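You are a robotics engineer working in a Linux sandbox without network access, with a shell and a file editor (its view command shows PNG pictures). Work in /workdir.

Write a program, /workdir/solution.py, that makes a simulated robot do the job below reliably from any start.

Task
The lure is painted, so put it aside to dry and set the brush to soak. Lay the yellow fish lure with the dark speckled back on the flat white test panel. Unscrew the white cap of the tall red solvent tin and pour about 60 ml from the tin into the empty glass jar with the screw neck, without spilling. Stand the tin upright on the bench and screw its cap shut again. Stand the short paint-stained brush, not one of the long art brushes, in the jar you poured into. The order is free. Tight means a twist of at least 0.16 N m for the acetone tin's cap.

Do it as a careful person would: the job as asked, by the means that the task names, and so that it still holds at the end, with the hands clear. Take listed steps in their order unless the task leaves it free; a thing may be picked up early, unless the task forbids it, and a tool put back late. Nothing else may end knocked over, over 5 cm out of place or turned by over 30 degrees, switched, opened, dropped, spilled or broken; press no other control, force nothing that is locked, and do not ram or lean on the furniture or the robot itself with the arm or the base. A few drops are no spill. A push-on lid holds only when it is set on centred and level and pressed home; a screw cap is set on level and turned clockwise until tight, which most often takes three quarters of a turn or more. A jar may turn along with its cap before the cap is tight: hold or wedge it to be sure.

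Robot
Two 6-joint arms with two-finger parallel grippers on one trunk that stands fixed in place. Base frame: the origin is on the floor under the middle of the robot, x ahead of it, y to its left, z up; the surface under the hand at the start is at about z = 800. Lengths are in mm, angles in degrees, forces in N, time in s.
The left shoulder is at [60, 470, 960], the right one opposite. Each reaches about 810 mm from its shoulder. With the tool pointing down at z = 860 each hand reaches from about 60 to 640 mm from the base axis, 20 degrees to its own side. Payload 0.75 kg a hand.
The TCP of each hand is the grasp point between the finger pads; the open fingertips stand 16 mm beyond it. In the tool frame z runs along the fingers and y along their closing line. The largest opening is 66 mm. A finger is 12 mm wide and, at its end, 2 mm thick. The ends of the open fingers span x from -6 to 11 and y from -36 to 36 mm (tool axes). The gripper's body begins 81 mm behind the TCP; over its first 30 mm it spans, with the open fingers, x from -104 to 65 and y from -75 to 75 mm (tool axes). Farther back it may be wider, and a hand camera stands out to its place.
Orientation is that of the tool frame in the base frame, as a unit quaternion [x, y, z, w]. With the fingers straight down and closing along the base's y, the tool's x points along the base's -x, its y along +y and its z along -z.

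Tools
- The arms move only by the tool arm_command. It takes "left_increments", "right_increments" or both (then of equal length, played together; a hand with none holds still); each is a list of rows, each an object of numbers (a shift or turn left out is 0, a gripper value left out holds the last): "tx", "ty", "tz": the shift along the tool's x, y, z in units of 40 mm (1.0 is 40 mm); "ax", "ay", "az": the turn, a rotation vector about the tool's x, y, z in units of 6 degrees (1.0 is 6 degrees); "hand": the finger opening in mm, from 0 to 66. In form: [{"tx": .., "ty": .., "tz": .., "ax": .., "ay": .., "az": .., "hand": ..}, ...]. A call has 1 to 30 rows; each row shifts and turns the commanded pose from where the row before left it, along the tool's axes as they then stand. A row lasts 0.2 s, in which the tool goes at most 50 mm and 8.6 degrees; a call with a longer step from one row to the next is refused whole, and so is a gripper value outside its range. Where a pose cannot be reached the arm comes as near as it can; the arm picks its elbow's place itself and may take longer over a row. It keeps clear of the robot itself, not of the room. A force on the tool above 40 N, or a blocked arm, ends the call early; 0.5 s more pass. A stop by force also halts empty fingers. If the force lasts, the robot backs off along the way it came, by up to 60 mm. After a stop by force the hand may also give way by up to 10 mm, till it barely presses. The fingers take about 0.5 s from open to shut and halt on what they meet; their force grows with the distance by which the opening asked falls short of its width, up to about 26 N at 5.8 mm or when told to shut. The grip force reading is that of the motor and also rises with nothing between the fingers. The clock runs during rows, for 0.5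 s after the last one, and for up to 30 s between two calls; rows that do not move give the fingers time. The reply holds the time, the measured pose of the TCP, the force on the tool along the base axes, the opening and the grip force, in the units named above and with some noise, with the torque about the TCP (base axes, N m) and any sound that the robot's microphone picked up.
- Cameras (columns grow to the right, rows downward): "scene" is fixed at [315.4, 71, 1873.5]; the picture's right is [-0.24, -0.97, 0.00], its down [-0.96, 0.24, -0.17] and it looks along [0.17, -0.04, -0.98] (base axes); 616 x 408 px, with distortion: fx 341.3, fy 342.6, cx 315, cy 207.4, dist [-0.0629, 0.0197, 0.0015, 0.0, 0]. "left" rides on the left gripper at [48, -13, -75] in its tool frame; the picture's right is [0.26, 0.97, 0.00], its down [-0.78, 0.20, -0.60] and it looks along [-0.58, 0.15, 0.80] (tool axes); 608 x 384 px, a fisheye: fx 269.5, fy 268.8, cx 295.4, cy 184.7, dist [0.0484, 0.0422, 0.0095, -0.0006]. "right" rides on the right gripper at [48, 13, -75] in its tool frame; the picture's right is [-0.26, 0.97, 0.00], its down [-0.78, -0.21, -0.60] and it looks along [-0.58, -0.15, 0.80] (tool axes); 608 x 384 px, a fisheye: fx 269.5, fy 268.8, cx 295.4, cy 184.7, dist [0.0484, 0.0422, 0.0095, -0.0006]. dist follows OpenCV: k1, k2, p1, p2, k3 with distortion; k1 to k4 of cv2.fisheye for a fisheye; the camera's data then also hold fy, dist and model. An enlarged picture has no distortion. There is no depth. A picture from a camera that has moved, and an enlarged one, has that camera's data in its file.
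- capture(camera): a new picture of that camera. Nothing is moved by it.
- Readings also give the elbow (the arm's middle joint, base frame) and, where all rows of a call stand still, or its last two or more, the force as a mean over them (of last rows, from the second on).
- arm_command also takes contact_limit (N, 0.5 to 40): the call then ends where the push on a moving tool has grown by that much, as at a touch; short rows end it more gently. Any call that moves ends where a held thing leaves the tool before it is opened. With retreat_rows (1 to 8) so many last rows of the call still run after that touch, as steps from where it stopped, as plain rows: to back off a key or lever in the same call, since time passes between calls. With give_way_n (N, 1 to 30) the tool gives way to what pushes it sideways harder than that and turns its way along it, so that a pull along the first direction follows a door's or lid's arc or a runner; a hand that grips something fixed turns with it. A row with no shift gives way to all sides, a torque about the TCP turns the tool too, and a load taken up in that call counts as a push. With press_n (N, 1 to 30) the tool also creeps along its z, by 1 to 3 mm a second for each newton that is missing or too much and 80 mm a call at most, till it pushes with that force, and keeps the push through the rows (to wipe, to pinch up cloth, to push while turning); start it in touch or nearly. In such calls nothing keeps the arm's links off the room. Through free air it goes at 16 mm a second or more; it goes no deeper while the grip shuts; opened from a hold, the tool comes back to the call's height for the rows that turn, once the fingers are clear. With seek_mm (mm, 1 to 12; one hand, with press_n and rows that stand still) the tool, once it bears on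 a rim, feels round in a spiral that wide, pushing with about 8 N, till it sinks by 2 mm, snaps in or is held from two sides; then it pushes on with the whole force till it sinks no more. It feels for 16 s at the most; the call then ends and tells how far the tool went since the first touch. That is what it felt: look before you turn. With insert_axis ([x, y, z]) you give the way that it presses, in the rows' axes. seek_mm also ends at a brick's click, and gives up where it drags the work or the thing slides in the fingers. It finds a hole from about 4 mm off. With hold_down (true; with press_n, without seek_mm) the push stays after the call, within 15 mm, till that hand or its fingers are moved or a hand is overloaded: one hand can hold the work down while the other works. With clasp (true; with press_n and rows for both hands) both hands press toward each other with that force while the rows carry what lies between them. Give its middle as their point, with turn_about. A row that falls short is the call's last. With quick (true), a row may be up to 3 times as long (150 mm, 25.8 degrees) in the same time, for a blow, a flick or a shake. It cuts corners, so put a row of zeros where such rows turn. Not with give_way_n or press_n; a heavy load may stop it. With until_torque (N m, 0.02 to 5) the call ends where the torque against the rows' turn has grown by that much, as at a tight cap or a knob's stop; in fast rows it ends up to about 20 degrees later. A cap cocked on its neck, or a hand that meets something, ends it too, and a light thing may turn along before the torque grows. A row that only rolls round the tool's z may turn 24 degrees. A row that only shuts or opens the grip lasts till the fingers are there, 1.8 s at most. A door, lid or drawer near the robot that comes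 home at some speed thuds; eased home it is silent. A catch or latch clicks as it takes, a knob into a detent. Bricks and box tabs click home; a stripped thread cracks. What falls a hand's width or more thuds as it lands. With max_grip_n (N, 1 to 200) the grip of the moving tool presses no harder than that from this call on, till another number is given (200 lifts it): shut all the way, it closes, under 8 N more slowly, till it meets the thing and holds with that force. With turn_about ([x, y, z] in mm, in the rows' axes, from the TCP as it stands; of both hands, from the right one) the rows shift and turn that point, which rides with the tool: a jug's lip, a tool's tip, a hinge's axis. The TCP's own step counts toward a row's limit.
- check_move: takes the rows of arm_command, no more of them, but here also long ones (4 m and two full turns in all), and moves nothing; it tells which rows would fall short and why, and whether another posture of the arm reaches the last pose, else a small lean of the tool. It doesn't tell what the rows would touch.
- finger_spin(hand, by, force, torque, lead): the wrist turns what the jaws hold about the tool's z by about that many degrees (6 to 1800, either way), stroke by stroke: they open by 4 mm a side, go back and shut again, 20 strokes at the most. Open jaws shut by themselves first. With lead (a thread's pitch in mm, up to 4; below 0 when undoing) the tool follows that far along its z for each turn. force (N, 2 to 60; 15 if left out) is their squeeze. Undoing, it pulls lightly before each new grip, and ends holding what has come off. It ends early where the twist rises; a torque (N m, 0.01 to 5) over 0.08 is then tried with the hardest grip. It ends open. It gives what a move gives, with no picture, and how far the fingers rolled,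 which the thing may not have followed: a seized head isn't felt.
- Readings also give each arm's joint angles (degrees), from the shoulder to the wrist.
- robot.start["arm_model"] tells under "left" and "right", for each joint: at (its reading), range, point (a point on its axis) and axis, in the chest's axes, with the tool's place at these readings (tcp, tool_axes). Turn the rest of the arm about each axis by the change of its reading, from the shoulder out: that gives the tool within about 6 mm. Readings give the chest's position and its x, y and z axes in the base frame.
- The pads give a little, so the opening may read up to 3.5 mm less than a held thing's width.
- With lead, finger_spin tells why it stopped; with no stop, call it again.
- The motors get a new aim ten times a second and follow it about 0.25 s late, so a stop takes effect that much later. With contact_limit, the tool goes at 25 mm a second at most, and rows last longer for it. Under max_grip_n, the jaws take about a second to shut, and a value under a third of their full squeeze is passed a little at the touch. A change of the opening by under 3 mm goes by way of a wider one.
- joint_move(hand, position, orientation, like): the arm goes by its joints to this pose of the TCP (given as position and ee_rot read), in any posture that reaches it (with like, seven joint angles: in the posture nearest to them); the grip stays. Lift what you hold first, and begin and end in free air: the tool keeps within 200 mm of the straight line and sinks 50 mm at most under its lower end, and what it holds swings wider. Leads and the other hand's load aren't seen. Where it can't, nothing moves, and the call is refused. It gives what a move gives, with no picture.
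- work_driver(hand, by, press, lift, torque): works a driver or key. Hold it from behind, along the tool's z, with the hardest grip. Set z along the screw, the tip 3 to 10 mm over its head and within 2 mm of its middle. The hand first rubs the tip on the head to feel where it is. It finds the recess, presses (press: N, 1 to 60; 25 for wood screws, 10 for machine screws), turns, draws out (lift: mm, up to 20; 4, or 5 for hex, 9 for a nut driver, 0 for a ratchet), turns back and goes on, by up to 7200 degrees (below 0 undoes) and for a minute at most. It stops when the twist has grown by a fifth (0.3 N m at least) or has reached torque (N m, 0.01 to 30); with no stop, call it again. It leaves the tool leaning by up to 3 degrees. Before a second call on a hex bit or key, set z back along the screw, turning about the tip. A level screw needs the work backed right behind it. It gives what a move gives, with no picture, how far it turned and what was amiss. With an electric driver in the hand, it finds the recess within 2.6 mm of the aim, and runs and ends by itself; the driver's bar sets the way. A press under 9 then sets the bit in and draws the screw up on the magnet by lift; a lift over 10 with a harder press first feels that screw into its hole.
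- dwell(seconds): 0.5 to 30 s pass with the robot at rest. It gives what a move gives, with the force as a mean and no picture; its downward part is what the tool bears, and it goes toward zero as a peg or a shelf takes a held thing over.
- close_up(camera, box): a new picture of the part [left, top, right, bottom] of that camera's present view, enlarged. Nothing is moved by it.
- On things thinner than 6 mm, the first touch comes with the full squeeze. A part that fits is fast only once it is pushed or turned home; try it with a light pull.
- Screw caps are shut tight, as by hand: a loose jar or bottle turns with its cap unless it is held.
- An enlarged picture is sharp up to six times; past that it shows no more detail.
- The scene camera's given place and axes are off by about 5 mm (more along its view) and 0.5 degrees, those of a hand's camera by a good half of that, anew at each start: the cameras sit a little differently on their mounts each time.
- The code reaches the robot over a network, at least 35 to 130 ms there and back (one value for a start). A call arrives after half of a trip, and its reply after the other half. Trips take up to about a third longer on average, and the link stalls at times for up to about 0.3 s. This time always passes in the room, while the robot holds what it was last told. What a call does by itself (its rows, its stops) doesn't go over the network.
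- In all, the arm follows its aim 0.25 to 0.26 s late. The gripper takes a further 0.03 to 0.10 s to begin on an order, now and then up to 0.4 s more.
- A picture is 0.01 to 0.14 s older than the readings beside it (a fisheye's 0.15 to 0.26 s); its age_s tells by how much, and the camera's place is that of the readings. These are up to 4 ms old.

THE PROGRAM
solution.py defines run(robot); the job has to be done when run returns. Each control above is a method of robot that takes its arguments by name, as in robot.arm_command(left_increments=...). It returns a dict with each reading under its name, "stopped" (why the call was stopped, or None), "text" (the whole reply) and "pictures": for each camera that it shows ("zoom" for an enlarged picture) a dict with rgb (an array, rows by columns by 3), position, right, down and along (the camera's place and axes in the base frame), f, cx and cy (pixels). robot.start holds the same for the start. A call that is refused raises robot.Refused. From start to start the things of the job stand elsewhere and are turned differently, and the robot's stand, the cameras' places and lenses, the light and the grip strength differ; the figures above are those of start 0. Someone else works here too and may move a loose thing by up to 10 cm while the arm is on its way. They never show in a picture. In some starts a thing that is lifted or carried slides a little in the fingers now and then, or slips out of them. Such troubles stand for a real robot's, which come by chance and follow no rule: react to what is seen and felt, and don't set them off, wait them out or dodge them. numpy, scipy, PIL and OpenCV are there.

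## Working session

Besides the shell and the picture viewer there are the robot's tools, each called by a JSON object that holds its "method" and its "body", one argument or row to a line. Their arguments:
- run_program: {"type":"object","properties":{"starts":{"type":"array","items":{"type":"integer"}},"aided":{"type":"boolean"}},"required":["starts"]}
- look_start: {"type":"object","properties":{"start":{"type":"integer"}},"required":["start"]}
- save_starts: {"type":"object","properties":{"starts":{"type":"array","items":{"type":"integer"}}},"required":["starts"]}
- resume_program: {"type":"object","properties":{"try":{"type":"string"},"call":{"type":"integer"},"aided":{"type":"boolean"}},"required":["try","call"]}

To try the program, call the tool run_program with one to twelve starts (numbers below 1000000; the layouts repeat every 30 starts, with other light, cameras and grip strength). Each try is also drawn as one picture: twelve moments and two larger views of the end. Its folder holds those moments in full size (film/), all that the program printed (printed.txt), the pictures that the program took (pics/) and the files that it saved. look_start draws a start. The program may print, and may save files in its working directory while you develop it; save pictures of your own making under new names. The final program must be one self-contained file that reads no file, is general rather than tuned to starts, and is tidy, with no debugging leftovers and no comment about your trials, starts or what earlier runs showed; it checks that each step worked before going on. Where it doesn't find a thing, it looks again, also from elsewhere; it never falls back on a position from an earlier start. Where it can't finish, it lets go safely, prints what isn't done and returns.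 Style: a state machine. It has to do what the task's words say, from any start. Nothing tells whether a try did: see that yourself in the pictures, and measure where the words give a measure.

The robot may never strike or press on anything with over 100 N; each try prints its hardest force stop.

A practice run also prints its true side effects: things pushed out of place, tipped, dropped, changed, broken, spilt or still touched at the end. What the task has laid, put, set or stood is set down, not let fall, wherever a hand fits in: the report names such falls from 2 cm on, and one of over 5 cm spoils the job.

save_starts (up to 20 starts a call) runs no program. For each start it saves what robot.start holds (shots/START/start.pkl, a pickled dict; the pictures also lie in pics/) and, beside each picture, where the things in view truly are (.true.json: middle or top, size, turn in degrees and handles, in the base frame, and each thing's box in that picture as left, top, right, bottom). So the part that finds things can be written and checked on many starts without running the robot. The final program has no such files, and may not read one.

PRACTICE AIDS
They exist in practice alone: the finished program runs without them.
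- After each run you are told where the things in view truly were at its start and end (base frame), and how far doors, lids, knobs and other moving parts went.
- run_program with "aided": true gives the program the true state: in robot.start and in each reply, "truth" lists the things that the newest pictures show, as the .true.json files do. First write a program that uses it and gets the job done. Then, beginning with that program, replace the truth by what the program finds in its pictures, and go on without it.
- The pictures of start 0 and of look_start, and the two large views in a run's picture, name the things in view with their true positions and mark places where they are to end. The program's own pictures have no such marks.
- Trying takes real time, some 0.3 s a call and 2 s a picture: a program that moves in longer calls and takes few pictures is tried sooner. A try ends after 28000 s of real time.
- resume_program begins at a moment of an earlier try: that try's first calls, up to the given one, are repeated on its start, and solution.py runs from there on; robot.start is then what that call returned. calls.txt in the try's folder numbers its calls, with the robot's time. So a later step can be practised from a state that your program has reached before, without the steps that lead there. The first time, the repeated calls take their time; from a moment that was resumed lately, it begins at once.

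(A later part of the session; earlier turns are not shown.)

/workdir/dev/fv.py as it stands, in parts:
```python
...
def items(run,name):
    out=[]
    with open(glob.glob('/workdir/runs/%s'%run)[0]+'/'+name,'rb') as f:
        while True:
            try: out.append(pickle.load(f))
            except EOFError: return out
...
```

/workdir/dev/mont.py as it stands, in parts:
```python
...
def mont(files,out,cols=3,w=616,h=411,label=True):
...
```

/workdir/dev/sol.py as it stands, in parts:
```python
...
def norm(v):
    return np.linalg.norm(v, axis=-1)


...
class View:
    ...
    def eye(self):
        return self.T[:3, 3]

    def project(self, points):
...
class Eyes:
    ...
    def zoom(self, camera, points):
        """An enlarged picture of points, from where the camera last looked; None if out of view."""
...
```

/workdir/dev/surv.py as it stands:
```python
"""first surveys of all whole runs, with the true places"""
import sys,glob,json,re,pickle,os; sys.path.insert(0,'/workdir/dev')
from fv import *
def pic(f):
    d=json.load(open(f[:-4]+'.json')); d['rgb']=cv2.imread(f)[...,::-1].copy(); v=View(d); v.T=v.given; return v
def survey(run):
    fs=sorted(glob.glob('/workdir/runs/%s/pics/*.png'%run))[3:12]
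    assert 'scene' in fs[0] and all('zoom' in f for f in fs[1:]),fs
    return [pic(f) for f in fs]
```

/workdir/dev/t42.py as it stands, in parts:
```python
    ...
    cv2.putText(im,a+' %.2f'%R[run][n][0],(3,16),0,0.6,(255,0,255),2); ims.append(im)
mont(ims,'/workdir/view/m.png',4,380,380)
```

{"method": "run_program", "body": {
  "starts": [134,135,136,137,138,139,140,141,142,143,144,145]
}}

```text
start 134: the program ran to its end; ended at 412 s after 284 calls; force stops 0; side effects: none; picture: runs/047_start134/film.png
truly, at the start (base frame, mm): yellow zander lure middle [449.0, 224.0, 810.0], turned -176.0 degrees; white test panel middle [463.0, 327.0, 802.0], turned 98.0 degrees; acetone tin middle [251.0, 127.0, 886.0], turned -89.0 degrees; waste paint jar middle [376.0, -147.0, 850.0], turned 7.0 degrees; painting bench top top [695.0, 350.0, 800.0], turned -90.0 degrees; stained paint brush middle [303.0, -41.0, 803.0], turned -44.0 degrees; acetone tin's cap middle [251.0, 127.0, 965.0], turned -89.0 degrees; china pot of red paint middle [540.0, 10.0, 815.0], turned -90.0 degrees; plastic mixing cup middle [535.0, 115.0, 821.0], turned -90.0 degrees; plastic mixing cup middle [600.0, 90.0, 821.0], turned -90.0 degrees
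truly, at the end (base frame, mm): yellow zander lure middle [460.0, 334.0, 814.0], turned 98.0 degrees; white test panel middle [464.0, 327.0, 802.0], turned 98.0 degrees; acetone tin middle [408.0, 162.0, 886.0], turned -120.0 degrees; waste paint jar middle [376.0, -147.0, 850.0], turned 7.0 degrees; painting bench top top [695.0, 350.0, 800.0], turned -90.0 degrees; stained paint brush middle [378.0, -147.0, 863.0], turned -160.0 degrees; rinsing tub's lid middle [623.0, 551.0, 887.0], turned -90.0 degrees
truly, parts that move: pressure regulator knob turns from 0 (shut) to 300 (open) degrees: 120 at the start, 120 to 120 on the way, 120 at the end
The jar holds about 58 ml.

start 135: the program ran to its end; ended at 429 s after 284 calls; force stops 0; side effects: none; picture: runs/047_start135/film.png
truly, at the start (base frame, mm): yellow zander lure middle [348.0, 210.0, 810.0], turned -87.0 degrees; white test panel middle [552.0, 164.0, 802.0], turned -26.0 degrees; acetone tin middle [438.0, -10.0, 886.0], turned -40.0 degrees; waste paint jar middle [379.0, -285.0, 850.0], turned -133.0 degrees; painting bench top top [695.0, 250.0, 800.0], turned -90.0 degrees; stained paint brush middle [335.0, -169.0, 803.0], turned 14.0 degrees; acetone tin's cap middle [438.0, -10.0, 965.0], turned -40.0 degrees; china pot of red paint middle [540.0, -90.0, 815.0], turned -90.0 degrees; plastic mixing cup middle [535.0, 15.0, 821.0], turned -90.0 degrees; plastic mixing cup middle [580.0, 70.0, 821.0], turned -90.0 degrees
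truly, at the end (base frame, mm): yellow zander lure middle [560.0, 158.0, 814.0], turned -25.0 degrees; white test panel middle [552.0, 164.0, 802.0], turned -26.0 degrees; acetone tin middle [342.0, 87.0, 886.0], turned -35.0 degrees; waste paint jar middle [379.0, -285.0, 850.0], turned -133.0 degrees; painting bench top top [695.0, 250.0, 800.0], turned -90.0 degrees; stained paint brush middle [389.0, -278.0, 860.0], turned -180.0 degrees; sponge middle [550.0, -440.0, 816.0]
The jar holds about 62 ml.

start 136: the program ran to its end; ended at 406 s after 277 calls; force stops 0; side effects: none; picture: runs/047_start136/film.png
truly, at the start (base frame, mm): yellow zander lure middle [379.0, 261.0, 810.0], turned -29.0 degrees; white test panel middle [554.0, 162.0, 802.0], turned -157.0 degrees; acetone tin middle [387.0, 56.0, 886.0], turned -109.0 degrees; waste paint jar middle [484.0, -298.0, 850.0], turned 170.0 degrees; painting bench top top [695.0, 250.0, 800.0], turned -90.0 degrees; stained paint brush middle [275.0, -94.0, 803.0], turned 76.0 degrees; acetone tin's cap middle [387.0, 56.0, 965.0], turned -109.0 degrees; china pot of red paint middle [540.0, -90.0, 815.0], turned -90.0 degrees; plastic mixing cup middle [535.0, 15.0, 821.0], turned -90.0 degrees; plastic mixing cup middle [580.0, 70.0, 821.0], turned -90.0 degrees; plastic mixing cup middle [600.0, -10.0, 821.0], turned -90.0 degrees
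truly, at the end (base frame, mm): yellow zander lure middle [565.0, 160.0, 814.0], turned 0.0 degrees; white test panel middle [554.0, 162.0, 802.0], turned -157.0 degrees; acetone tin middle [357.0, 185.0, 886.0], turned -111.0 degrees; waste paint jar middle [484.0, -298.0, 850.0], turned 170.0 degrees; painting bench top top [695.0, 250.0, 800.0], turned -90.0 degrees; stained paint brush middle [483.0, -295.0, 863.0], turned 174.0 degrees; acetone tin's cap middle [357.0, 185.0, 965.0], turned 106.0 degrees
truly, parts that move: pressure regulator knob turns from 0 (shut) to 300 (open) degrees: 120 at the start, 120 to 120 on the way, 120 at the end
The jar holds about 67 ml.

start 137: the program ran to its end; ended at 420 s after 263 calls; force stops 0; side effects: none; picture: runs/047_start137/film.png
truly, at the start (base frame, mm): yellow zander lure middle [511.0, 289.0, 810.0], turned -95.0 degrees; white test panel middle [676.0, 282.0, 802.0], turned -21.0 degrees; acetone tin middle [373.0, 134.0, 886.0], turned -12.0 degrees; waste paint jar middle [431.0, -133.0, 850.0], turned -85.0 degrees; painting bench top top [745.0, 300.0, 800.0], turned -90.0 degrees; stained paint brush middle [391.0, -34.0, 803.0], turned -33.0 degrees; acetone tin's cap middle [373.0, 134.0, 965.0], turned -12.0 degrees; china pot of red paint middle [590.0, -40.0, 815.0], turned -90.0 degrees; plastic mixing cup middle [585.0, 65.0, 821.0], turned -90.0 degrees
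truly, at the end (base frame, mm): yellow zander lure middle [683.0, 279.0, 814.0], turned -33.0 degrees; white test panel middle [676.0, 281.0, 802.0], turned -21.0 degrees; acetone tin middle [375.0, 139.0, 886.0], turned -14.0 degrees; waste paint jar middle [431.0, -133.0, 850.0], turned -85.0 degrees; painting bench top top [745.0, 300.0, 800.0], turned -90.0 degrees; stained paint brush middle [431.0, -128.0, 863.0], turned 131.0 degrees
The jar holds about 63 ml.

start 138: the program ran to its end; ended at 377 s after 258 calls; force stops 0; side effects: none; picture: runs/047_start138/film.png
truly, at the start (base frame, mm): yellow zander lure middle [366.0, 347.0, 810.0], turned -151.0 degrees; white test panel middle [650.0, 293.0, 803.0], turned -91.0 degrees; acetone tin middle [292.0, 214.0, 886.0], turned 15.0 degrees; waste paint jar middle [502.0, -181.0, 850.0], turned -84.0 degrees; painting bench top top [695.0, 350.0, 800.0], turned -90.0 degrees; stained paint brush middle [281.0, -207.0, 803.0], turned 109.0 degrees; acetone tin's cap middle [292.0, 214.0, 965.0], turned 15.0 degrees; china pot of red paint middle [540.0, 10.0, 815.0], turned -90.0 degrees; plastic mixing cup middle [535.0, 115.0, 821.0], turned -90.0 degrees; plastic mixing cup middle [580.0, 170.0, 821.0], turned -90.0 degrees
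truly, at the end (base frame, mm): yellow zander lure middle [658.0, 287.0, 815.0], turned -42.0 degrees; white test panel middle [650.0, 293.0, 803.0], turned -91.0 degrees; acetone tin middle [322.0, 83.0, 886.0], turned 8.0 degrees; waste paint jar middle [502.0, -181.0, 850.0], turned -84.0 degrees; painting bench top top [695.0, 350.0, 800.0], turned -90.0 degrees; stained paint brush middle [501.0, -179.0, 863.0], turned 168.0 degrees
truly, parts that move: pressure regulator knob turns from 0 (shut) to 300 (open) degrees: 120 at the start, 120 to 120 on the way, 120 at the end
The jar holds about 61 ml.

start 139: the program ran to its end; ended at 418 s after 286 calls; force stops 0; side effects: none; picture: runs/047_start139/film.png
truly, at the start (base frame, mm): yellow zander lure middle [282.0, 165.0, 810.0], turned 99.0 degrees; white test panel middle [481.0, 141.0, 802.0], turned 159.0 degrees; acetone tin middle [432.0, -101.0, 886.0], turned 45.0 degrees; waste paint jar middle [373.0, -298.0, 850.0], turned -107.0 degrees; painting bench top top [695.0, 200.0, 800.0], turned -90.0 degrees; stained paint brush middle [326.0, -163.0, 803.0], turned -77.0 degrees; acetone tin's cap middle [432.0, -101.0, 965.0], turned 45.0 degrees; plastic mixing cup middle [535.0, -35.0, 821.0], turned -90.0 degrees; china pot of red paint middle [540.0, -140.0, 815.0], turned -90.0 degrees; plastic mixing cup middle [580.0, 20.0, 821.0], turned -90.0 degrees
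truly, at the end (base frame, mm): yellow zander lure middle [486.0, 137.0, 814.0], turned -21.0 degrees; white test panel middle [481.0, 141.0, 802.0], turned 159.0 degrees; acetone tin middle [364.0, 188.0, 886.0], turned 86.0 degrees; waste paint jar middle [373.0, -298.0, 850.0], turned -107.0 degrees; painting bench top top [695.0, 200.0, 800.0], turned -90.0 degrees; stained paint brush middle [373.0, -294.0, 863.0], turned -178.0 degrees; acetone tin's cap middle [364.0, 188.0, 965.0], turned -63.0 degrees; sponge middle [550.0, -490.0, 816.0]
The jar holds about 63 ml.

start 140: the program ran to its end; ended at 392 s after 276 calls; force stops 0; side effects: none; picture: runs/047_start140/film.png
truly, at the start (base frame, mm): yellow zander lure middle [348.0, 260.0, 810.0], turned 19.0 degrees; white test panel middle [544.0, 165.0, 802.0], turned -105.0 degrees; acetone tin middle [387.0, 40.0, 886.0], turned 11.0 degrees; waste paint jar middle [469.0, -173.0, 850.0], turned -178.0 degrees; painting bench top top [695.0, 250.0, 800.0], turned -90.0 degrees; stained paint brush middle [276.0, -182.0, 803.0], turned -38.0 degrees; acetone tin's cap middle [387.0, 40.0, 965.0], turned 11.0 degrees; china pot of red paint middle [540.0, -90.0, 815.0], turned -90.0 degrees; plastic mixing cup middle [535.0, 15.0, 821.0], turned -90.0 degrees; plastic mixing cup middle [580.0, 70.0, 821.0], turned -90.0 degrees; plastic mixing cup middle [600.0, -10.0, 821.0], turned -90.0 degrees
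truly, at the end (base frame, mm): yellow zander lure middle [555.0, 171.0, 814.0], turned 15.0 degrees; white test panel middle [544.0, 165.0, 802.0], turned -105.0 degrees; acetone tin middle [403.0, 160.0, 886.0], turned 15.0 degrees; waste paint jar middle [469.0, -173.0, 850.0], turned -178.0 degrees; painting bench top top [695.0, 250.0, 800.0], turned -90.0 degrees; stained paint brush middle [478.0, -166.0, 860.0], turned -159.0 degrees
The jar holds about 60 ml.

start 141: the program ran to its end; ended at 410 s after 283 calls; force stops 0; side effects: none; picture: runs/047_start141/film.png
truly, at the start (base frame, mm): yellow zander lure middle [370.0, 220.0, 810.0], turned -127.0 degrees; white test panel middle [592.0, 152.0, 802.0], turned -173.0 degrees; acetone tin middle [464.0, -46.0, 886.0], turned 157.0 degrees; waste paint jar middle [411.0, -235.0, 850.0], turned 153.0 degrees; painting bench top top [695.0, 150.0, 800.0], turned -90.0 degrees; stained paint brush middle [253.0, -183.0, 803.0], turned -73.0 degrees; acetone tin's cap middle [464.0, -46.0, 965.0], turned 157.0 degrees; plastic mixing cup middle [535.0, -85.0, 821.0], turned -90.0 degrees; china pot of red paint middle [540.0, -190.0, 815.0], turned -90.0 degrees; plastic mixing cup middle [580.0, -30.0, 821.0], turned -90.0 degrees; plastic mixing cup middle [600.0, -110.0, 821.0], turned -90.0 degrees
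truly, at the end (base frame, mm): yellow zander lure middle [597.0, 150.0, 814.0], turned -3.0 degrees; white test panel middle [592.0, 154.0, 802.0], turned -174.0 degrees; acetone tin middle [321.0, 85.0, 886.0], turned -166.0 degrees; waste paint jar middle [411.0, -235.0, 850.0], turned 152.0 degrees; painting bench top top [695.0, 150.0, 800.0], turned -90.0 degrees; stained paint brush middle [417.0, -235.0, 858.0], turned -142.0 degrees; sponge middle [550.0, -540.0, 816.0]; sanding block middle [555.0, 590.0, 815.0], turned -78.0 degrees
The jar holds about 62 ml.

start 142: the program ran to its end; ended at 385 s after 260 calls; force stops 0; side effects: none; picture: runs/047_start142/film.png
truly, at the start (base frame, mm): yellow zander lure middle [322.0, 209.0, 810.0], turned 33.0 degrees; white test panel middle [548.0, 255.0, 802.0], turned 177.0 degrees; acetone tin middle [457.0, 122.0, 886.0], turned 65.0 degrees; waste paint jar middle [447.0, -101.0, 850.0], turned -35.0 degrees; painting bench top top [695.0, 250.0, 800.0], turned -90.0 degrees; stained paint brush middle [243.0, -322.0, 803.0], turned 91.0 degrees; acetone tin's cap middle [457.0, 122.0, 965.0], turned 65.0 degrees; plastic mixing cup middle [535.0, 15.0, 821.0], turned -90.0 degrees; china pot of red paint middle [540.0, -90.0, 815.0], turned -90.0 degrees; plastic mixing cup middle [580.0, 70.0, 821.0], turned -90.0 degrees; plastic mixing cup middle [600.0, -10.0, 821.0], turned -90.0 degrees
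truly, at the end (base frame, mm): yellow zander lure middle [558.0, 256.0, 814.0], turned -3.0 degrees; white test panel middle [548.0, 255.0, 802.0], turned 177.0 degrees; acetone tin middle [366.0, 123.0, 886.0], turned 83.0 degrees; waste paint jar middle [447.0, -101.0, 850.0], turned -34.0 degrees; painting bench top top [695.0, 250.0, 800.0], turned -90.0 degrees; stained paint brush middle [437.0, -101.0, 860.0], turned 14.0 degrees
The jar holds about 57 ml.

start 143: the program ran to its end; ended at 417 s after 293 calls; force stops 0; side effects: none; picture: runs/047_start143/film.png
truly, at the start (base frame, mm): yellow zander lure middle [312.0, 181.0, 810.0], turned 40.0 degrees; white test panel middle [483.0, 195.0, 802.0], turned 152.0 degrees; acetone tin middle [385.0, 54.0, 886.0], turned -128.0 degrees; waste paint jar middle [427.0, -290.0, 850.0], turned 148.0 degrees; painting bench top top [695.0, 250.0, 800.0], turned -90.0 degrees; stained paint brush middle [273.0, -200.0, 803.0], turned -46.0 degrees; acetone tin's cap middle [385.0, 54.0, 965.0], turned -128.0 degrees; china pot of red paint middle [540.0, -90.0, 815.0], turned -90.0 degrees; plastic mixing cup middle [535.0, 15.0, 821.0], turned -90.0 degrees; plastic mixing cup middle [600.0, -10.0, 821.0], turned -90.0 degrees; clean stirring stick middle [625.0, -130.0, 801.0], turned -94.0 degrees; plastic mixing cup middle [580.0, 70.0, 821.0], turned -90.0 degrees; clean stirring stick middle [641.0, -132.0, 801.0], turned -91.0 degrees
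truly, at the end (base frame, mm): yellow zander lure middle [471.0, 200.0, 814.0], turned 152.0 degrees; white test panel middle [483.0, 195.0, 802.0], turned 152.0 degrees; acetone tin middle [304.0, 60.0, 886.0], turned -124.0 degrees; waste paint jar middle [427.0, -290.0, 850.0], turned 148.0 degrees; painting bench top top [695.0, 250.0, 800.0], turned -90.0 degrees; stained paint brush middle [437.0, -284.0, 861.0], turned -138.0 degrees
The jar holds about 58 ml.

start 144: the program ran to its end; ended at 407 s after 276 calls; force stops 0; side effects: none; picture: runs/047_start144/film.png
truly, at the start (base frame, mm): yellow zander lure middle [400.0, 225.0, 810.0], turned 10.0 degrees; white test panel middle [612.0, 189.0, 802.0], turned -167.0 degrees; acetone tin middle [449.0, 94.0, 886.0], turned 152.0 degrees; waste paint jar middle [437.0, -234.0, 850.0], turned -72.0 degrees; painting bench top top [695.0, 250.0, 800.0], turned -90.0 degrees; stained paint brush middle [250.0, -188.0, 803.0], turned -106.0 degrees; acetone tin's cap middle [449.0, 94.0, 965.0], turned 152.0 degrees; plastic mixing cup middle [535.0, 15.0, 821.0], turned -90.0 degrees; china pot of red paint middle [540.0, -90.0, 815.0], turned -90.0 degrees; plastic mixing cup middle [580.0, 70.0, 821.0], turned -90.0 degrees
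truly, at the end (base frame, mm): yellow zander lure middle [624.0, 182.0, 814.0], turned -10.0 degrees; white test panel middle [612.0, 189.0, 802.0], turned -167.0 degrees; acetone tin middle [349.0, 100.0, 886.0], turned 163.0 degrees; waste paint jar middle [437.0, -234.0, 850.0], turned -72.0 degrees; painting bench top top [695.0, 250.0, 800.0], turned -90.0 degrees; stained paint brush middle [442.0, -230.0, 863.0], turned -164.0 degrees; sponge middle [550.0, -440.0, 816.0]
The jar holds about 56 ml.

start 145: the program ran to its end; ended at 405 s after 276 calls; force stops 0; side effects: none; picture: runs/047_start145/film.png
truly, at the start (base frame, mm): yellow zander lure middle [374.0, 289.0, 810.0], turned -98.0 degrees; white test panel middle [550.0, 221.0, 802.0], turned 55.0 degrees; acetone tin middle [416.0, -17.0, 886.0], turned -58.0 degrees; waste paint jar middle [378.0, -315.0, 850.0], turned -8.0 degrees; painting bench top top [695.0, 250.0, 800.0], turned -90.0 degrees; stained paint brush middle [266.0, -252.0, 803.0], turned 70.0 degrees; acetone tin's cap middle [416.0, -17.0, 965.0], turned -58.0 degrees; china pot of red paint middle [540.0, -90.0, 815.0], turned -90.0 degrees; plastic mixing cup middle [535.0, 15.0, 821.0], turned -90.0 degrees; plastic mixing cup middle [580.0, 70.0, 821.0], turned -90.0 degrees; clean stirring stick middle [625.0, -130.0, 801.0], turned -94.0 degrees; plastic mixing cup middle [600.0, -10.0, 821.0], turned -90.0 degrees; airbrush stand middle [640.0, -270.0, 867.0], turned -90.0 degrees
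truly, at the end (base frame, mm): yellow zander lure middle [558.0, 225.0, 814.0], turned 32.0 degrees; white test panel middle [550.0, 221.0, 802.0], turned 55.0 degrees; acetone tin middle [307.0, 86.0, 886.0], turned -42.0 degrees; waste paint jar middle [378.0, -315.0, 850.0], turned -8.0 degrees; painting bench top top [695.0, 250.0, 800.0], turned -90.0 degrees; stained paint brush middle [388.0, -308.0, 860.0], turned -122.0 degrees; sponge middle [550.0, -440.0, 816.0]
truly, parts that move: dial turns from 0 (shut) to 355 (open) degrees: 0 at the start, 0 to 0 on the way, 0 at the end
The jar holds about 61 ml.
```

```bash
cd /workdir; cat > dev/t43.py <<'E'
from surv import *
END={134:((408,162),(376,-147)),135:((342,87),(379,-285)),136:((357,185),(484,-298)),137:((375,139),(431,-133)),138:((322,83),(502,-181)),139:((364,188),(373,-298)),140:((403,160),(469,-173)),141:((321,85),(411,-235)),142:((366,123),(447,-101)),143:((304,60),(427,-290)),144:((349,100),(437,-234)),145:((307,86),(378,-315))}
ims=[]
for k,(tin,jar) in END.items():
    V=[pic(f) for f in sorted(glob.glob('/workdir/runs/047_start%d/pics/*zoom.png'%k))]
    def mid(v,p): return norm(v.project(np.array([p],float))[0]-np.array(v.rgb.shape[1::-1])/2)<70
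    a=[v for v in V if v.eye[2]<1200][-1]; b=[v for v in V if v.eye[2]>1200 and mid(v,[*tin,975])][-1]; c=V[-1]
    for v in (a,b,c):
        im=v.rgb[...,::-1].astype(np.float32); im=(im*100/np.median(im[...,1])).clip(0,255).astype(np.uint8).copy(); cv2.putText(im,str(k),(5,34),0,1.2,(255,0,255),3); ims.append(im)
mont(ims,'/workdir/view/m.png',6,270,185)
E
cd dev; python3 t43.py
```

```text
(no output)
```

View /workdir/view/m.png

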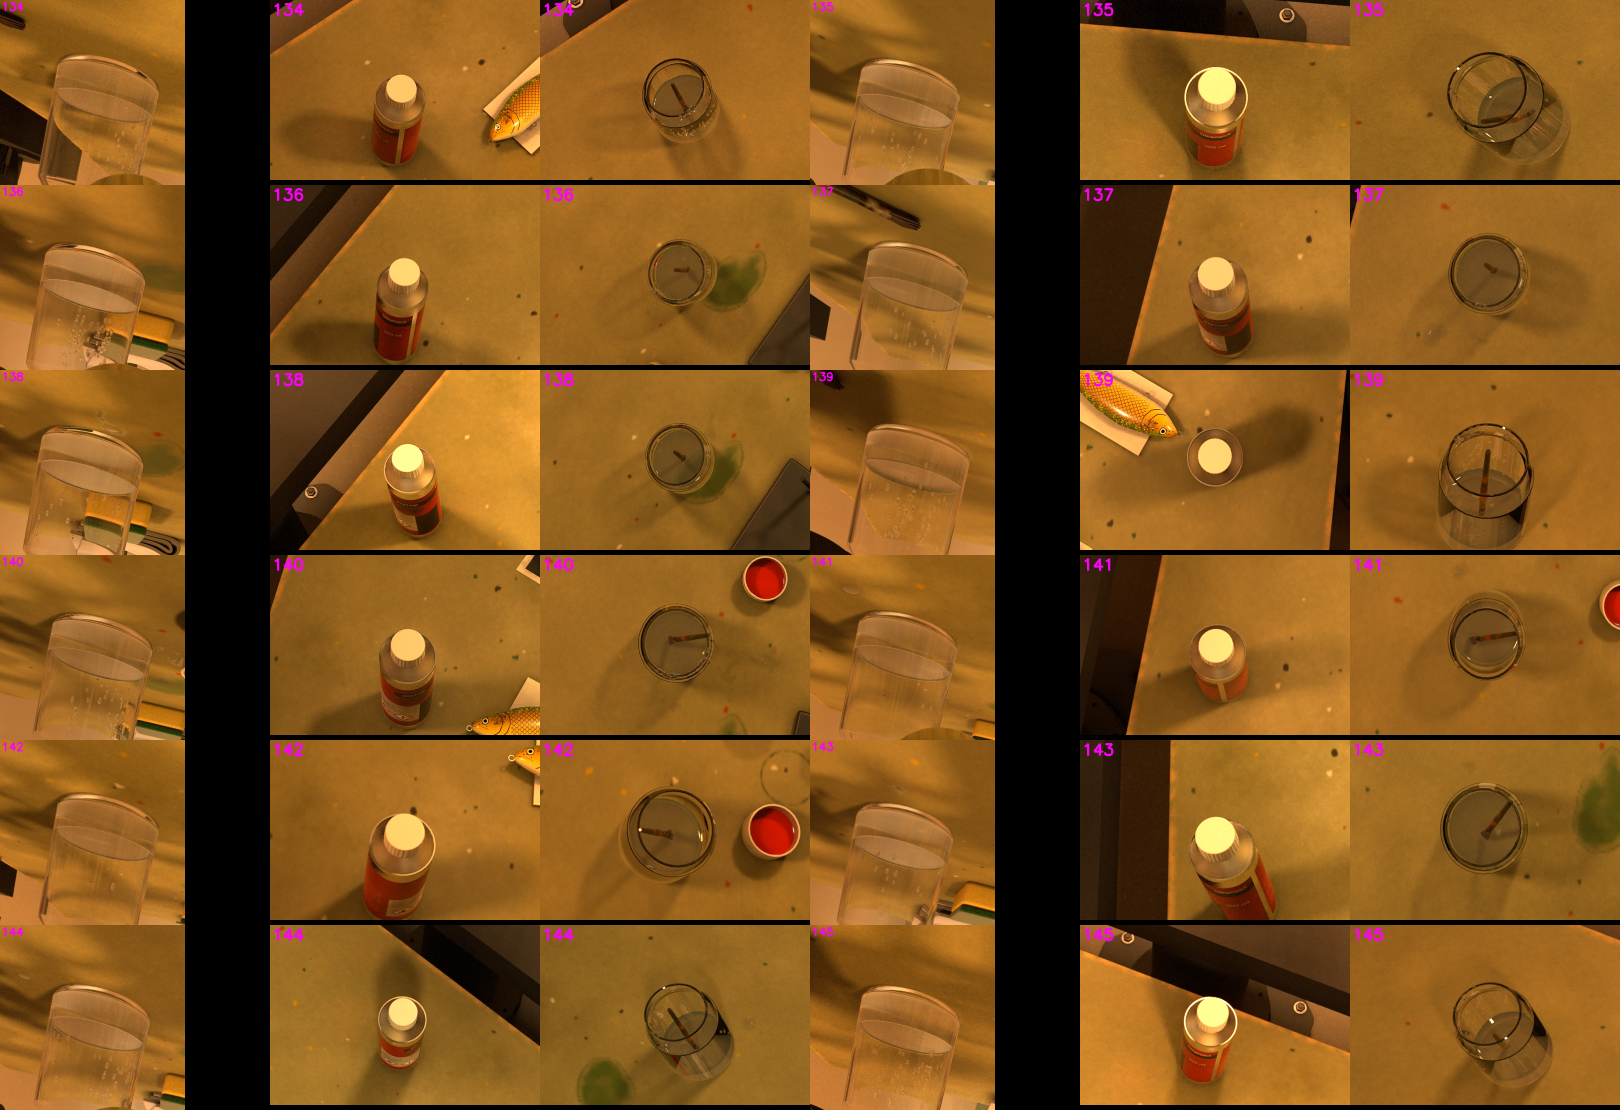

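View /workdir/runs/047_start144/film.png

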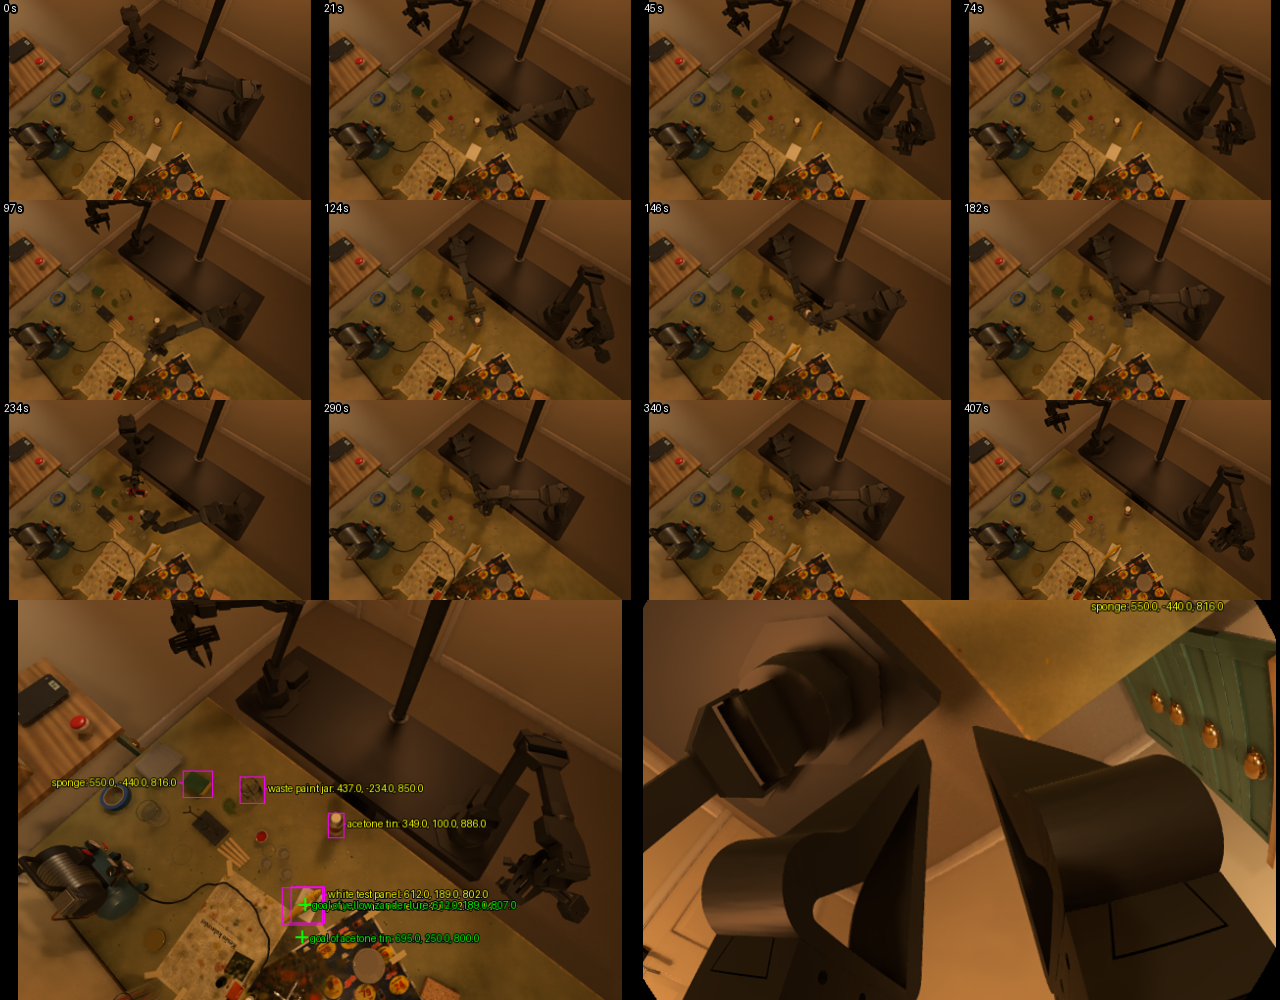

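{"method": "run_program", "body": {
  "starts": [146,147,148,149,150,151,152,153,154,155,157,161]
}}

```text
start 146: the program ran to its end; ended at 394 s after 271 calls; force stops 0; side effects: none; picture: runs/048_start146/film.png
truly, at the start (base frame, mm): yellow zander lure middle [376.0, 155.0, 810.0], turned 63.0 degrees; white test panel middle [510.0, 263.0, 802.0], turned 158.0 degrees; acetone tin middle [382.0, 5.0, 886.0], turned 68.0 degrees; waste paint jar middle [488.0, -161.0, 850.0], turned -6.0 degrees; painting bench top top [745.0, 250.0, 800.0], turned -90.0 degrees; stained paint brush middle [315.0, -214.0, 803.0], turned 71.0 degrees; acetone tin's cap middle [382.0, 5.0, 965.0], turned 68.0 degrees; plastic mixing cup middle [585.0, 15.0, 821.0], turned -90.0 degrees; china pot of red paint middle [590.0, -90.0, 815.0], turned -90.0 degrees
truly, at the end (base frame, mm): yellow zander lure middle [522.0, 261.0, 814.0], turned -22.0 degrees; white test panel middle [509.0, 260.0, 802.0], turned 158.0 degrees; acetone tin middle [453.0, 162.0, 886.0], turned 68.0 degrees; waste paint jar middle [488.0, -161.0, 850.0], turned -6.0 degrees; painting bench top top [745.0, 250.0, 800.0], turned -90.0 degrees; stained paint brush middle [486.0, -158.0, 863.0], turned -174.0 degrees
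The jar holds about 61 ml.

start 147: the program ran to its end; ended at 396 s after 280 calls; force stops 0; side effects: none; picture: runs/048_start147/film.png
truly, at the start (base frame, mm): yellow zander lure middle [365.0, 245.0, 810.0], turned -156.0 degrees; white test panel middle [587.0, 170.0, 802.0], turned -20.0 degrees; acetone tin middle [340.0, -14.0, 886.0], turned -11.0 degrees; waste paint jar middle [448.0, -314.0, 850.0], turned 138.0 degrees; painting bench top top [695.0, 250.0, 800.0], turned -90.0 degrees; stained paint brush middle [299.0, -190.0, 803.0], turned -93.0 degrees; acetone tin's cap middle [340.0, -14.0, 965.0], turned -11.0 degrees; plastic mixing cup middle [535.0, 15.0, 821.0], turned -90.0 degrees; china pot of red paint middle [540.0, -90.0, 815.0], turned -90.0 degrees; plastic mixing cup middle [580.0, 70.0, 821.0], turned -90.0 degrees; plastic mixing cup middle [600.0, -10.0, 821.0], turned -90.0 degrees; clean stirring stick middle [625.0, -130.0, 801.0], turned -94.0 degrees
truly, at the end (base frame, mm): yellow zander lure middle [587.0, 165.0, 814.0], turned -20.0 degrees; white test panel middle [587.0, 170.0, 802.0], turned -20.0 degrees; acetone tin middle [326.0, 86.0, 886.0], turned -7.0 degrees; waste paint jar middle [448.0, -314.0, 850.0], turned 138.0 degrees; painting bench top top [695.0, 250.0, 800.0], turned -90.0 degrees; stained paint brush middle [455.0, -311.0, 863.0], turned -153.0 degrees; sponge middle [550.0, -440.0, 816.0]
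The jar holds about 66 ml.

start 148: the program ran to its end; ended at 434 s after 296 calls; force stops 0; side effects: none; picture: runs/048_start148/film.png
truly, at the start (base frame, mm): yellow zander lure middle [318.0, 228.0, 810.0], turned 75.0 degrees; white test panel middle [467.0, 124.0, 802.0], turned 67.0 degrees; acetone tin middle [407.0, -55.0, 886.0], turned -17.0 degrees; waste paint jar middle [517.0, -281.0, 850.0], turned 129.0 degrees; painting bench top top [695.0, 250.0, 800.0], turned -90.0 degrees; stained paint brush middle [291.0, -114.0, 803.0], turned 166.0 degrees; acetone tin's cap middle [407.0, -55.0, 965.0], turned -17.0 degrees; plastic mixing cup middle [535.0, 15.0, 821.0], turned -90.0 degrees; plastic mixing cup middle [580.0, 70.0, 821.0], turned -90.0 degrees; china pot of red paint middle [540.0, -90.0, 815.0], turned -90.0 degrees; plastic mixing cup middle [600.0, -10.0, 821.0], turned -90.0 degrees
truly, at the end (base frame, mm): yellow zander lure middle [462.0, 121.0, 814.0], turned -113.0 degrees; white test panel middle [467.0, 124.0, 802.0], turned 67.0 degrees; acetone tin middle [368.0, 121.0, 886.0], turned -7.0 degrees; waste paint jar middle [517.0, -281.0, 850.0], turned 129.0 degrees; painting bench top top [695.0, 250.0, 800.0], turned -90.0 degrees; stained paint brush middle [518.0, -277.0, 863.0], turned 174.0 degrees; sponge middle [550.0, -440.0, 816.0]
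The jar holds about 65 ml.

start 149: the program ran to its end; ended at 439 s after 290 calls; force stops 0; side effects: none; picture: runs/048_start149/film.png
truly, at the start (base frame, mm): yellow zander lure middle [388.0, 98.0, 810.0], turned -159.0 degrees; white test panel middle [610.0, 166.0, 802.0], turned -101.0 degrees; acetone tin middle [450.0, -117.0, 886.0], turned 95.0 degrees; waste paint jar middle [519.0, -204.0, 850.0], turned -103.0 degrees; painting bench top top [695.0, 250.0, 800.0], turned -90.0 degrees; stained paint brush middle [338.0, -192.0, 803.0], turned -151.0 degrees; acetone tin's cap middle [450.0, -117.0, 965.0], turned 95.0 degrees; plastic mixing cup middle [535.0, 15.0, 821.0], turned -90.0 degrees; plastic mixing cup middle [580.0, 70.0, 821.0], turned -90.0 degrees; china pot of red paint middle [540.0, -90.0, 815.0], turned -90.0 degrees; plastic mixing cup middle [600.0, -10.0, 821.0], turned -90.0 degrees
truly, at the end (base frame, mm): yellow zander lure middle [608.0, 174.0, 814.0], turned 115.0 degrees; white test panel middle [610.0, 166.0, 802.0], turned -101.0 degrees; acetone tin middle [320.0, 160.0, 886.0], turned 137.0 degrees; waste paint jar middle [519.0, -204.0, 850.0], turned -103.0 degrees; painting bench top top [695.0, 250.0, 800.0], turned -90.0 degrees; stained paint brush middle [519.0, -203.0, 863.0], turned -171.0 degrees; acetone tin's cap middle [320.0, 160.0, 965.0], turned -5.0 degrees
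The jar holds about 55 ml.

start 150: the program ran to its end; ended at 417 s after 305 calls; force stops 0; side effects: none; picture: runs/048_start150/film.png
truly, at the start (base frame, mm): yellow zander lure middle [366.0, 124.0, 810.0], turned -96.0 degrees; white test panel middle [488.0, 220.0, 802.0], turned -50.0 degrees; acetone tin middle [358.0, -108.0, 886.0], turned 114.0 degrees; waste paint jar middle [496.0, -290.0, 850.0], turned 15.0 degrees; painting bench top top [695.0, 250.0, 800.0], turned -90.0 degrees; stained paint brush middle [335.0, -224.0, 803.0], turned 61.0 degrees; acetone tin's cap middle [358.0, -108.0, 965.0], turned 114.0 degrees; plastic mixing cup middle [535.0, 15.0, 821.0], turned -90.0 degrees; china pot of red paint middle [540.0, -90.0, 815.0], turned -90.0 degrees; plastic mixing cup middle [580.0, 70.0, 821.0], turned -90.0 degrees; plastic mixing cup middle [600.0, -10.0, 821.0], turned -90.0 degrees
truly, at the end (base frame, mm): yellow zander lure middle [482.0, 229.0, 814.0], turned 130.0 degrees; white test panel middle [488.0, 220.0, 802.0], turned -50.0 degrees; acetone tin middle [320.0, 227.0, 886.0], turned 123.0 degrees; waste paint jar middle [496.0, -290.0, 850.0], turned 15.0 degrees; painting bench top top [695.0, 250.0, 800.0], turned -90.0 degrees; stained paint brush middle [494.0, -286.0, 863.0], turned 178.0 degrees; acetone tin's cap middle [320.0, 227.0, 965.0], turned -24.0 degrees
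The jar holds about 62 ml.

start 151: the program ran to its end; ended at 404 s after 272 calls; force stops 0; side effects: none; picture: runs/048_start151/film.png
truly, at the start (base frame, mm): yellow zander lure middle [372.0, 298.0, 810.0], turned 167.0 degrees; white test panel middle [609.0, 158.0, 802.0], turned -79.0 degrees; acetone tin middle [375.0, 40.0, 886.0], turned -15.0 degrees; waste paint jar middle [377.0, -128.0, 850.0], turned -20.0 degrees; painting bench top top [695.0, 200.0, 800.0], turned -90.0 degrees; stained paint brush middle [329.0, -343.0, 803.0], turned -179.0 degrees; acetone tin's cap middle [375.0, 40.0, 965.0], turned -15.0 degrees; plastic mixing cup middle [535.0, -35.0, 821.0], turned -90.0 degrees; china pot of red paint middle [540.0, -140.0, 815.0], turned -90.0 degrees; plastic mixing cup middle [600.0, -60.0, 821.0], turned -90.0 degrees; plastic mixing cup middle [580.0, 20.0, 821.0], turned -90.0 degrees
truly, at the end (base frame, mm): yellow zander lure middle [613.0, 151.0, 814.0], turned -67.0 degrees; white test panel middle [609.0, 158.0, 802.0], turned -79.0 degrees; acetone tin middle [405.0, 162.0, 886.0], turned 10.0 degrees; waste paint jar middle [377.0, -128.0, 850.0], turned -20.0 degrees; painting bench top top [695.0, 200.0, 800.0], turned -90.0 degrees; stained paint brush middle [377.0, -125.0, 863.0], turned -139.0 degrees; sponge middle [550.0, -490.0, 816.0]; sanding block middle [555.0, 640.0, 815.0], turned -78.0 degrees
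The jar holds about 58 ml.

start 152: the program ran to its end; ended at 435 s after 313 calls; force stops 0; side effects: none; picture: runs/048_start152/film.png
truly, at the start (base frame, mm): yellow zander lure middle [398.0, 439.0, 810.0], turned -19.0 degrees; white test panel middle [621.0, 334.0, 802.0], turned 127.0 degrees; acetone tin middle [465.0, 16.0, 886.0], turned 100.0 degrees; waste paint jar middle [414.0, -221.0, 850.0], turned -123.0 degrees; painting bench top top [695.0, 350.0, 800.0], turned -90.0 degrees; stained paint brush middle [307.0, -81.0, 803.0], turned -18.0 degrees; acetone tin's cap middle [465.0, 16.0, 965.0], turned 100.0 degrees; china pot of red paint middle [540.0, 10.0, 815.0], turned -90.0 degrees; plastic mixing cup middle [535.0, 115.0, 821.0], turned -90.0 degrees; plastic mixing cup middle [580.0, 170.0, 821.0], turned -90.0 degrees; plastic mixing cup middle [600.0, 90.0, 821.0], turned -90.0 degrees
truly, at the end (base frame, mm): yellow zander lure middle [627.0, 322.0, 814.0], turned -39.0 degrees; white test panel middle [621.0, 334.0, 802.0], turned 127.0 degrees; acetone tin middle [304.0, 104.0, 886.0], turned 124.0 degrees; waste paint jar middle [414.0, -221.0, 850.0], turned -123.0 degrees; painting bench top top [695.0, 350.0, 800.0], turned -90.0 degrees; stained paint brush middle [415.0, -220.0, 863.0], turned -85.0 degrees
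pour: the tin has slid in the fingers
The jar holds about 56 ml.

start 153: the program ran to its end; ended at 445 s after 294 calls; force stops 1, the hardest at 40 N; side effects: none; picture: runs/048_start153/film.png
truly, at the start (base frame, mm): yellow zander lure middle [411.0, 269.0, 810.0], turned 12.0 degrees; white test panel middle [595.0, 168.0, 802.0], turned -91.0 degrees; acetone tin middle [291.0, 18.0, 886.0], turned 179.0 degrees; waste paint jar middle [335.0, -92.0, 850.0], turned -98.0 degrees; painting bench top top [695.0, 250.0, 800.0], turned -90.0 degrees; stained paint brush middle [328.0, -247.0, 803.0], turned 149.0 degrees; acetone tin's cap middle [291.0, 18.0, 965.0], turned 179.0 degrees; china pot of red paint middle [540.0, -90.0, 815.0], turned -90.0 degrees; plastic mixing cup middle [535.0, 15.0, 821.0], turned -90.0 degrees; plastic mixing cup middle [580.0, 70.0, 821.0], turned -90.0 degrees; plastic mixing cup middle [600.0, -10.0, 821.0], turned -90.0 degrees
truly, at the end (base frame, mm): yellow zander lure middle [599.0, 161.0, 814.0], turned -54.0 degrees; white test panel middle [594.0, 167.0, 802.0], turned -90.0 degrees; acetone tin middle [308.0, 186.0, 886.0], turned -154.0 degrees; waste paint jar middle [335.0, -92.0, 850.0], turned -98.0 degrees; painting bench top top [695.0, 250.0, 800.0], turned -90.0 degrees; stained paint brush middle [333.0, -88.0, 863.0], turned -155.0 degrees; acetone tin's cap middle [308.0, 186.0, 965.0], turned 61.0 degrees; sponge middle [550.0, -440.0, 816.0]
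pick_lure: the left hand has not got the lure
The jar holds about 55 ml.

start 154: the program ran to its end; ended at 415 s after 281 calls; force stops 0; side effects: none; picture: runs/048_start154/film.png
truly, at the start (base frame, mm): yellow zander lure middle [267.0, 132.0, 810.0], turned -78.0 degrees; white test panel middle [475.0, 116.0, 802.0], turned 80.0 degrees; acetone tin middle [410.0, -51.0, 886.0], turned -138.0 degrees; waste paint jar middle [452.0, -228.0, 850.0], turned 131.0 degrees; painting bench top top [695.0, 250.0, 800.0], turned -90.0 degrees; stained paint brush middle [314.0, -206.0, 803.0], turned 155.0 degrees; acetone tin's cap middle [410.0, -51.0, 965.0], turned -138.0 degrees; plastic mixing cup middle [535.0, 15.0, 821.0], turned -90.0 degrees; china pot of red paint middle [540.0, -90.0, 815.0], turned -90.0 degrees; plastic mixing cup middle [580.0, 70.0, 821.0], turned -90.0 degrees; plastic mixing cup middle [600.0, -10.0, 821.0], turned -90.0 degrees
truly, at the end (base frame, mm): yellow zander lure middle [475.0, 111.0, 814.0], turned -88.0 degrees; white test panel middle [475.0, 116.0, 802.0], turned 80.0 degrees; acetone tin middle [338.0, 104.0, 886.0], turned -115.0 degrees; waste paint jar middle [452.0, -228.0, 850.0], turned 132.0 degrees; painting bench top top [695.0, 250.0, 800.0], turned -90.0 degrees; stained paint brush middle [460.0, -223.0, 859.0], turned -175.0 degrees
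The jar holds about 58 ml.

start 155: the program ran to its end; ended at 426 s after 310 calls; force stops 0; side effects: none; picture: runs/048_start155/film.png
truly, at the start (base frame, mm): yellow zander lure middle [362.0, 143.0, 810.0], turned -151.0 degrees; white test panel middle [624.0, 169.0, 803.0], turned -17.0 degrees; acetone tin middle [428.0, -72.0, 886.0], turned 71.0 degrees; waste paint jar middle [501.0, -291.0, 850.0], turned -34.0 degrees; painting bench top top [695.0, 250.0, 800.0], turned -90.0 degrees; stained paint brush middle [267.0, -311.0, 803.0], turned 58.0 degrees; acetone tin's cap middle [428.0, -72.0, 965.0], turned 71.0 degrees; plastic mixing cup middle [535.0, 15.0, 821.0], turned -90.0 degrees; china pot of red paint middle [540.0, -90.0, 815.0], turned -90.0 degrees; plastic mixing cup middle [580.0, 70.0, 821.0], turned -90.0 degrees; plastic mixing cup middle [600.0, -10.0, 821.0], turned -90.0 degrees
truly, at the end (base frame, mm): yellow zander lure middle [629.0, 166.0, 814.0], turned -17.0 degrees; white test panel middle [624.0, 170.0, 803.0], turned -17.0 degrees; acetone tin middle [316.0, 204.0, 886.0], turned 89.0 degrees; waste paint jar middle [501.0, -291.0, 850.0], turned -34.0 degrees; painting bench top top [695.0, 250.0, 800.0], turned -90.0 degrees; stained paint brush middle [509.0, -286.0, 860.0], turned -175.0 degrees; acetone tin's cap middle [316.0, 204.0, 965.0], turned -53.0 degrees
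pick_brush: the right hand has not got the brush
The jar holds about 62 ml.

start 157: the program ran to its end; ended at 421 s after 282 calls; force stops 0; side effects: none; picture: runs/048_start157/film.png
truly, at the start (base frame, mm): yellow zander lure middle [409.0, 189.0, 810.0], turned -73.0 degrees; white test panel middle [537.0, 233.0, 802.0], turned -107.0 degrees; acetone tin middle [276.0, -5.0, 886.0], turned 13.0 degrees; waste paint jar middle [467.0, -222.0, 850.0], turned -2.0 degrees; painting bench top top [695.0, 250.0, 800.0], turned -90.0 degrees; stained paint brush middle [295.0, -134.0, 803.0], turned -67.0 degrees; acetone tin's cap middle [276.0, -5.0, 965.0], turned 13.0 degrees; china pot of red paint middle [540.0, -90.0, 815.0], turned -90.0 degrees; plastic mixing cup middle [535.0, 15.0, 821.0], turned -90.0 degrees; plastic mixing cup middle [580.0, 70.0, 821.0], turned -90.0 degrees; plastic mixing cup middle [600.0, -10.0, 821.0], turned -90.0 degrees
truly, at the end (base frame, mm): yellow zander lure middle [537.0, 244.0, 814.0], turned 75.0 degrees; white test panel middle [535.0, 233.0, 802.0], turned -107.0 degrees; acetone tin middle [341.0, 104.0, 886.0], turned -6.0 degrees; waste paint jar middle [467.0, -222.0, 850.0], turned -2.0 degrees; painting bench top top [695.0, 250.0, 800.0], turned -90.0 degrees; stained paint brush middle [472.0, -218.0, 863.0], turned 171.0 degrees; sponge middle [550.0, -440.0, 816.0]
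truly, parts that move: pressure regulator knob turns from 0 (shut) to 300 (open) degrees: 120 at the start, 120 to 120 on the way, 120 at the end
The jar holds about 60 ml.

start 161: the program ran to its end; ended at 428 s after 275 calls; force stops 0; side effects: none; picture: runs/048_start161/film.png
truly, at the start (base frame, mm): yellow zander lure middle [376.0, 302.0, 810.0], turned -177.0 degrees; white test panel middle [535.0, 327.0, 802.0], turned -97.0 degrees; acetone tin middle [494.0, 89.0, 886.0], turned 78.0 degrees; waste paint jar middle [482.0, -180.0, 850.0], turned 17.0 degrees; painting bench top top [745.0, 300.0, 800.0], turned -90.0 degrees; stained paint brush middle [378.0, -242.0, 803.0], turned -87.0 degrees; acetone tin's cap middle [494.0, 89.0, 965.0], turned 78.0 degrees; plastic mixing cup middle [585.0, 65.0, 821.0], turned -90.0 degrees; plastic mixing cup middle [630.0, 120.0, 821.0], turned -90.0 degrees; china pot of red paint middle [590.0, -40.0, 815.0], turned -90.0 degrees
truly, at the end (base frame, mm): yellow zander lure middle [537.0, 332.0, 814.0], turned 84.0 degrees; white test panel middle [535.0, 327.0, 802.0], turned -97.0 degrees; acetone tin middle [348.0, 108.0, 886.0], turned 84.0 degrees; waste paint jar middle [482.0, -180.0, 850.0], turned 17.0 degrees; painting bench top top [745.0, 300.0, 800.0], turned -90.0 degrees; stained paint brush middle [479.0, -176.0, 863.0], turned -176.0 degrees
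The jar holds about 65 ml.
```

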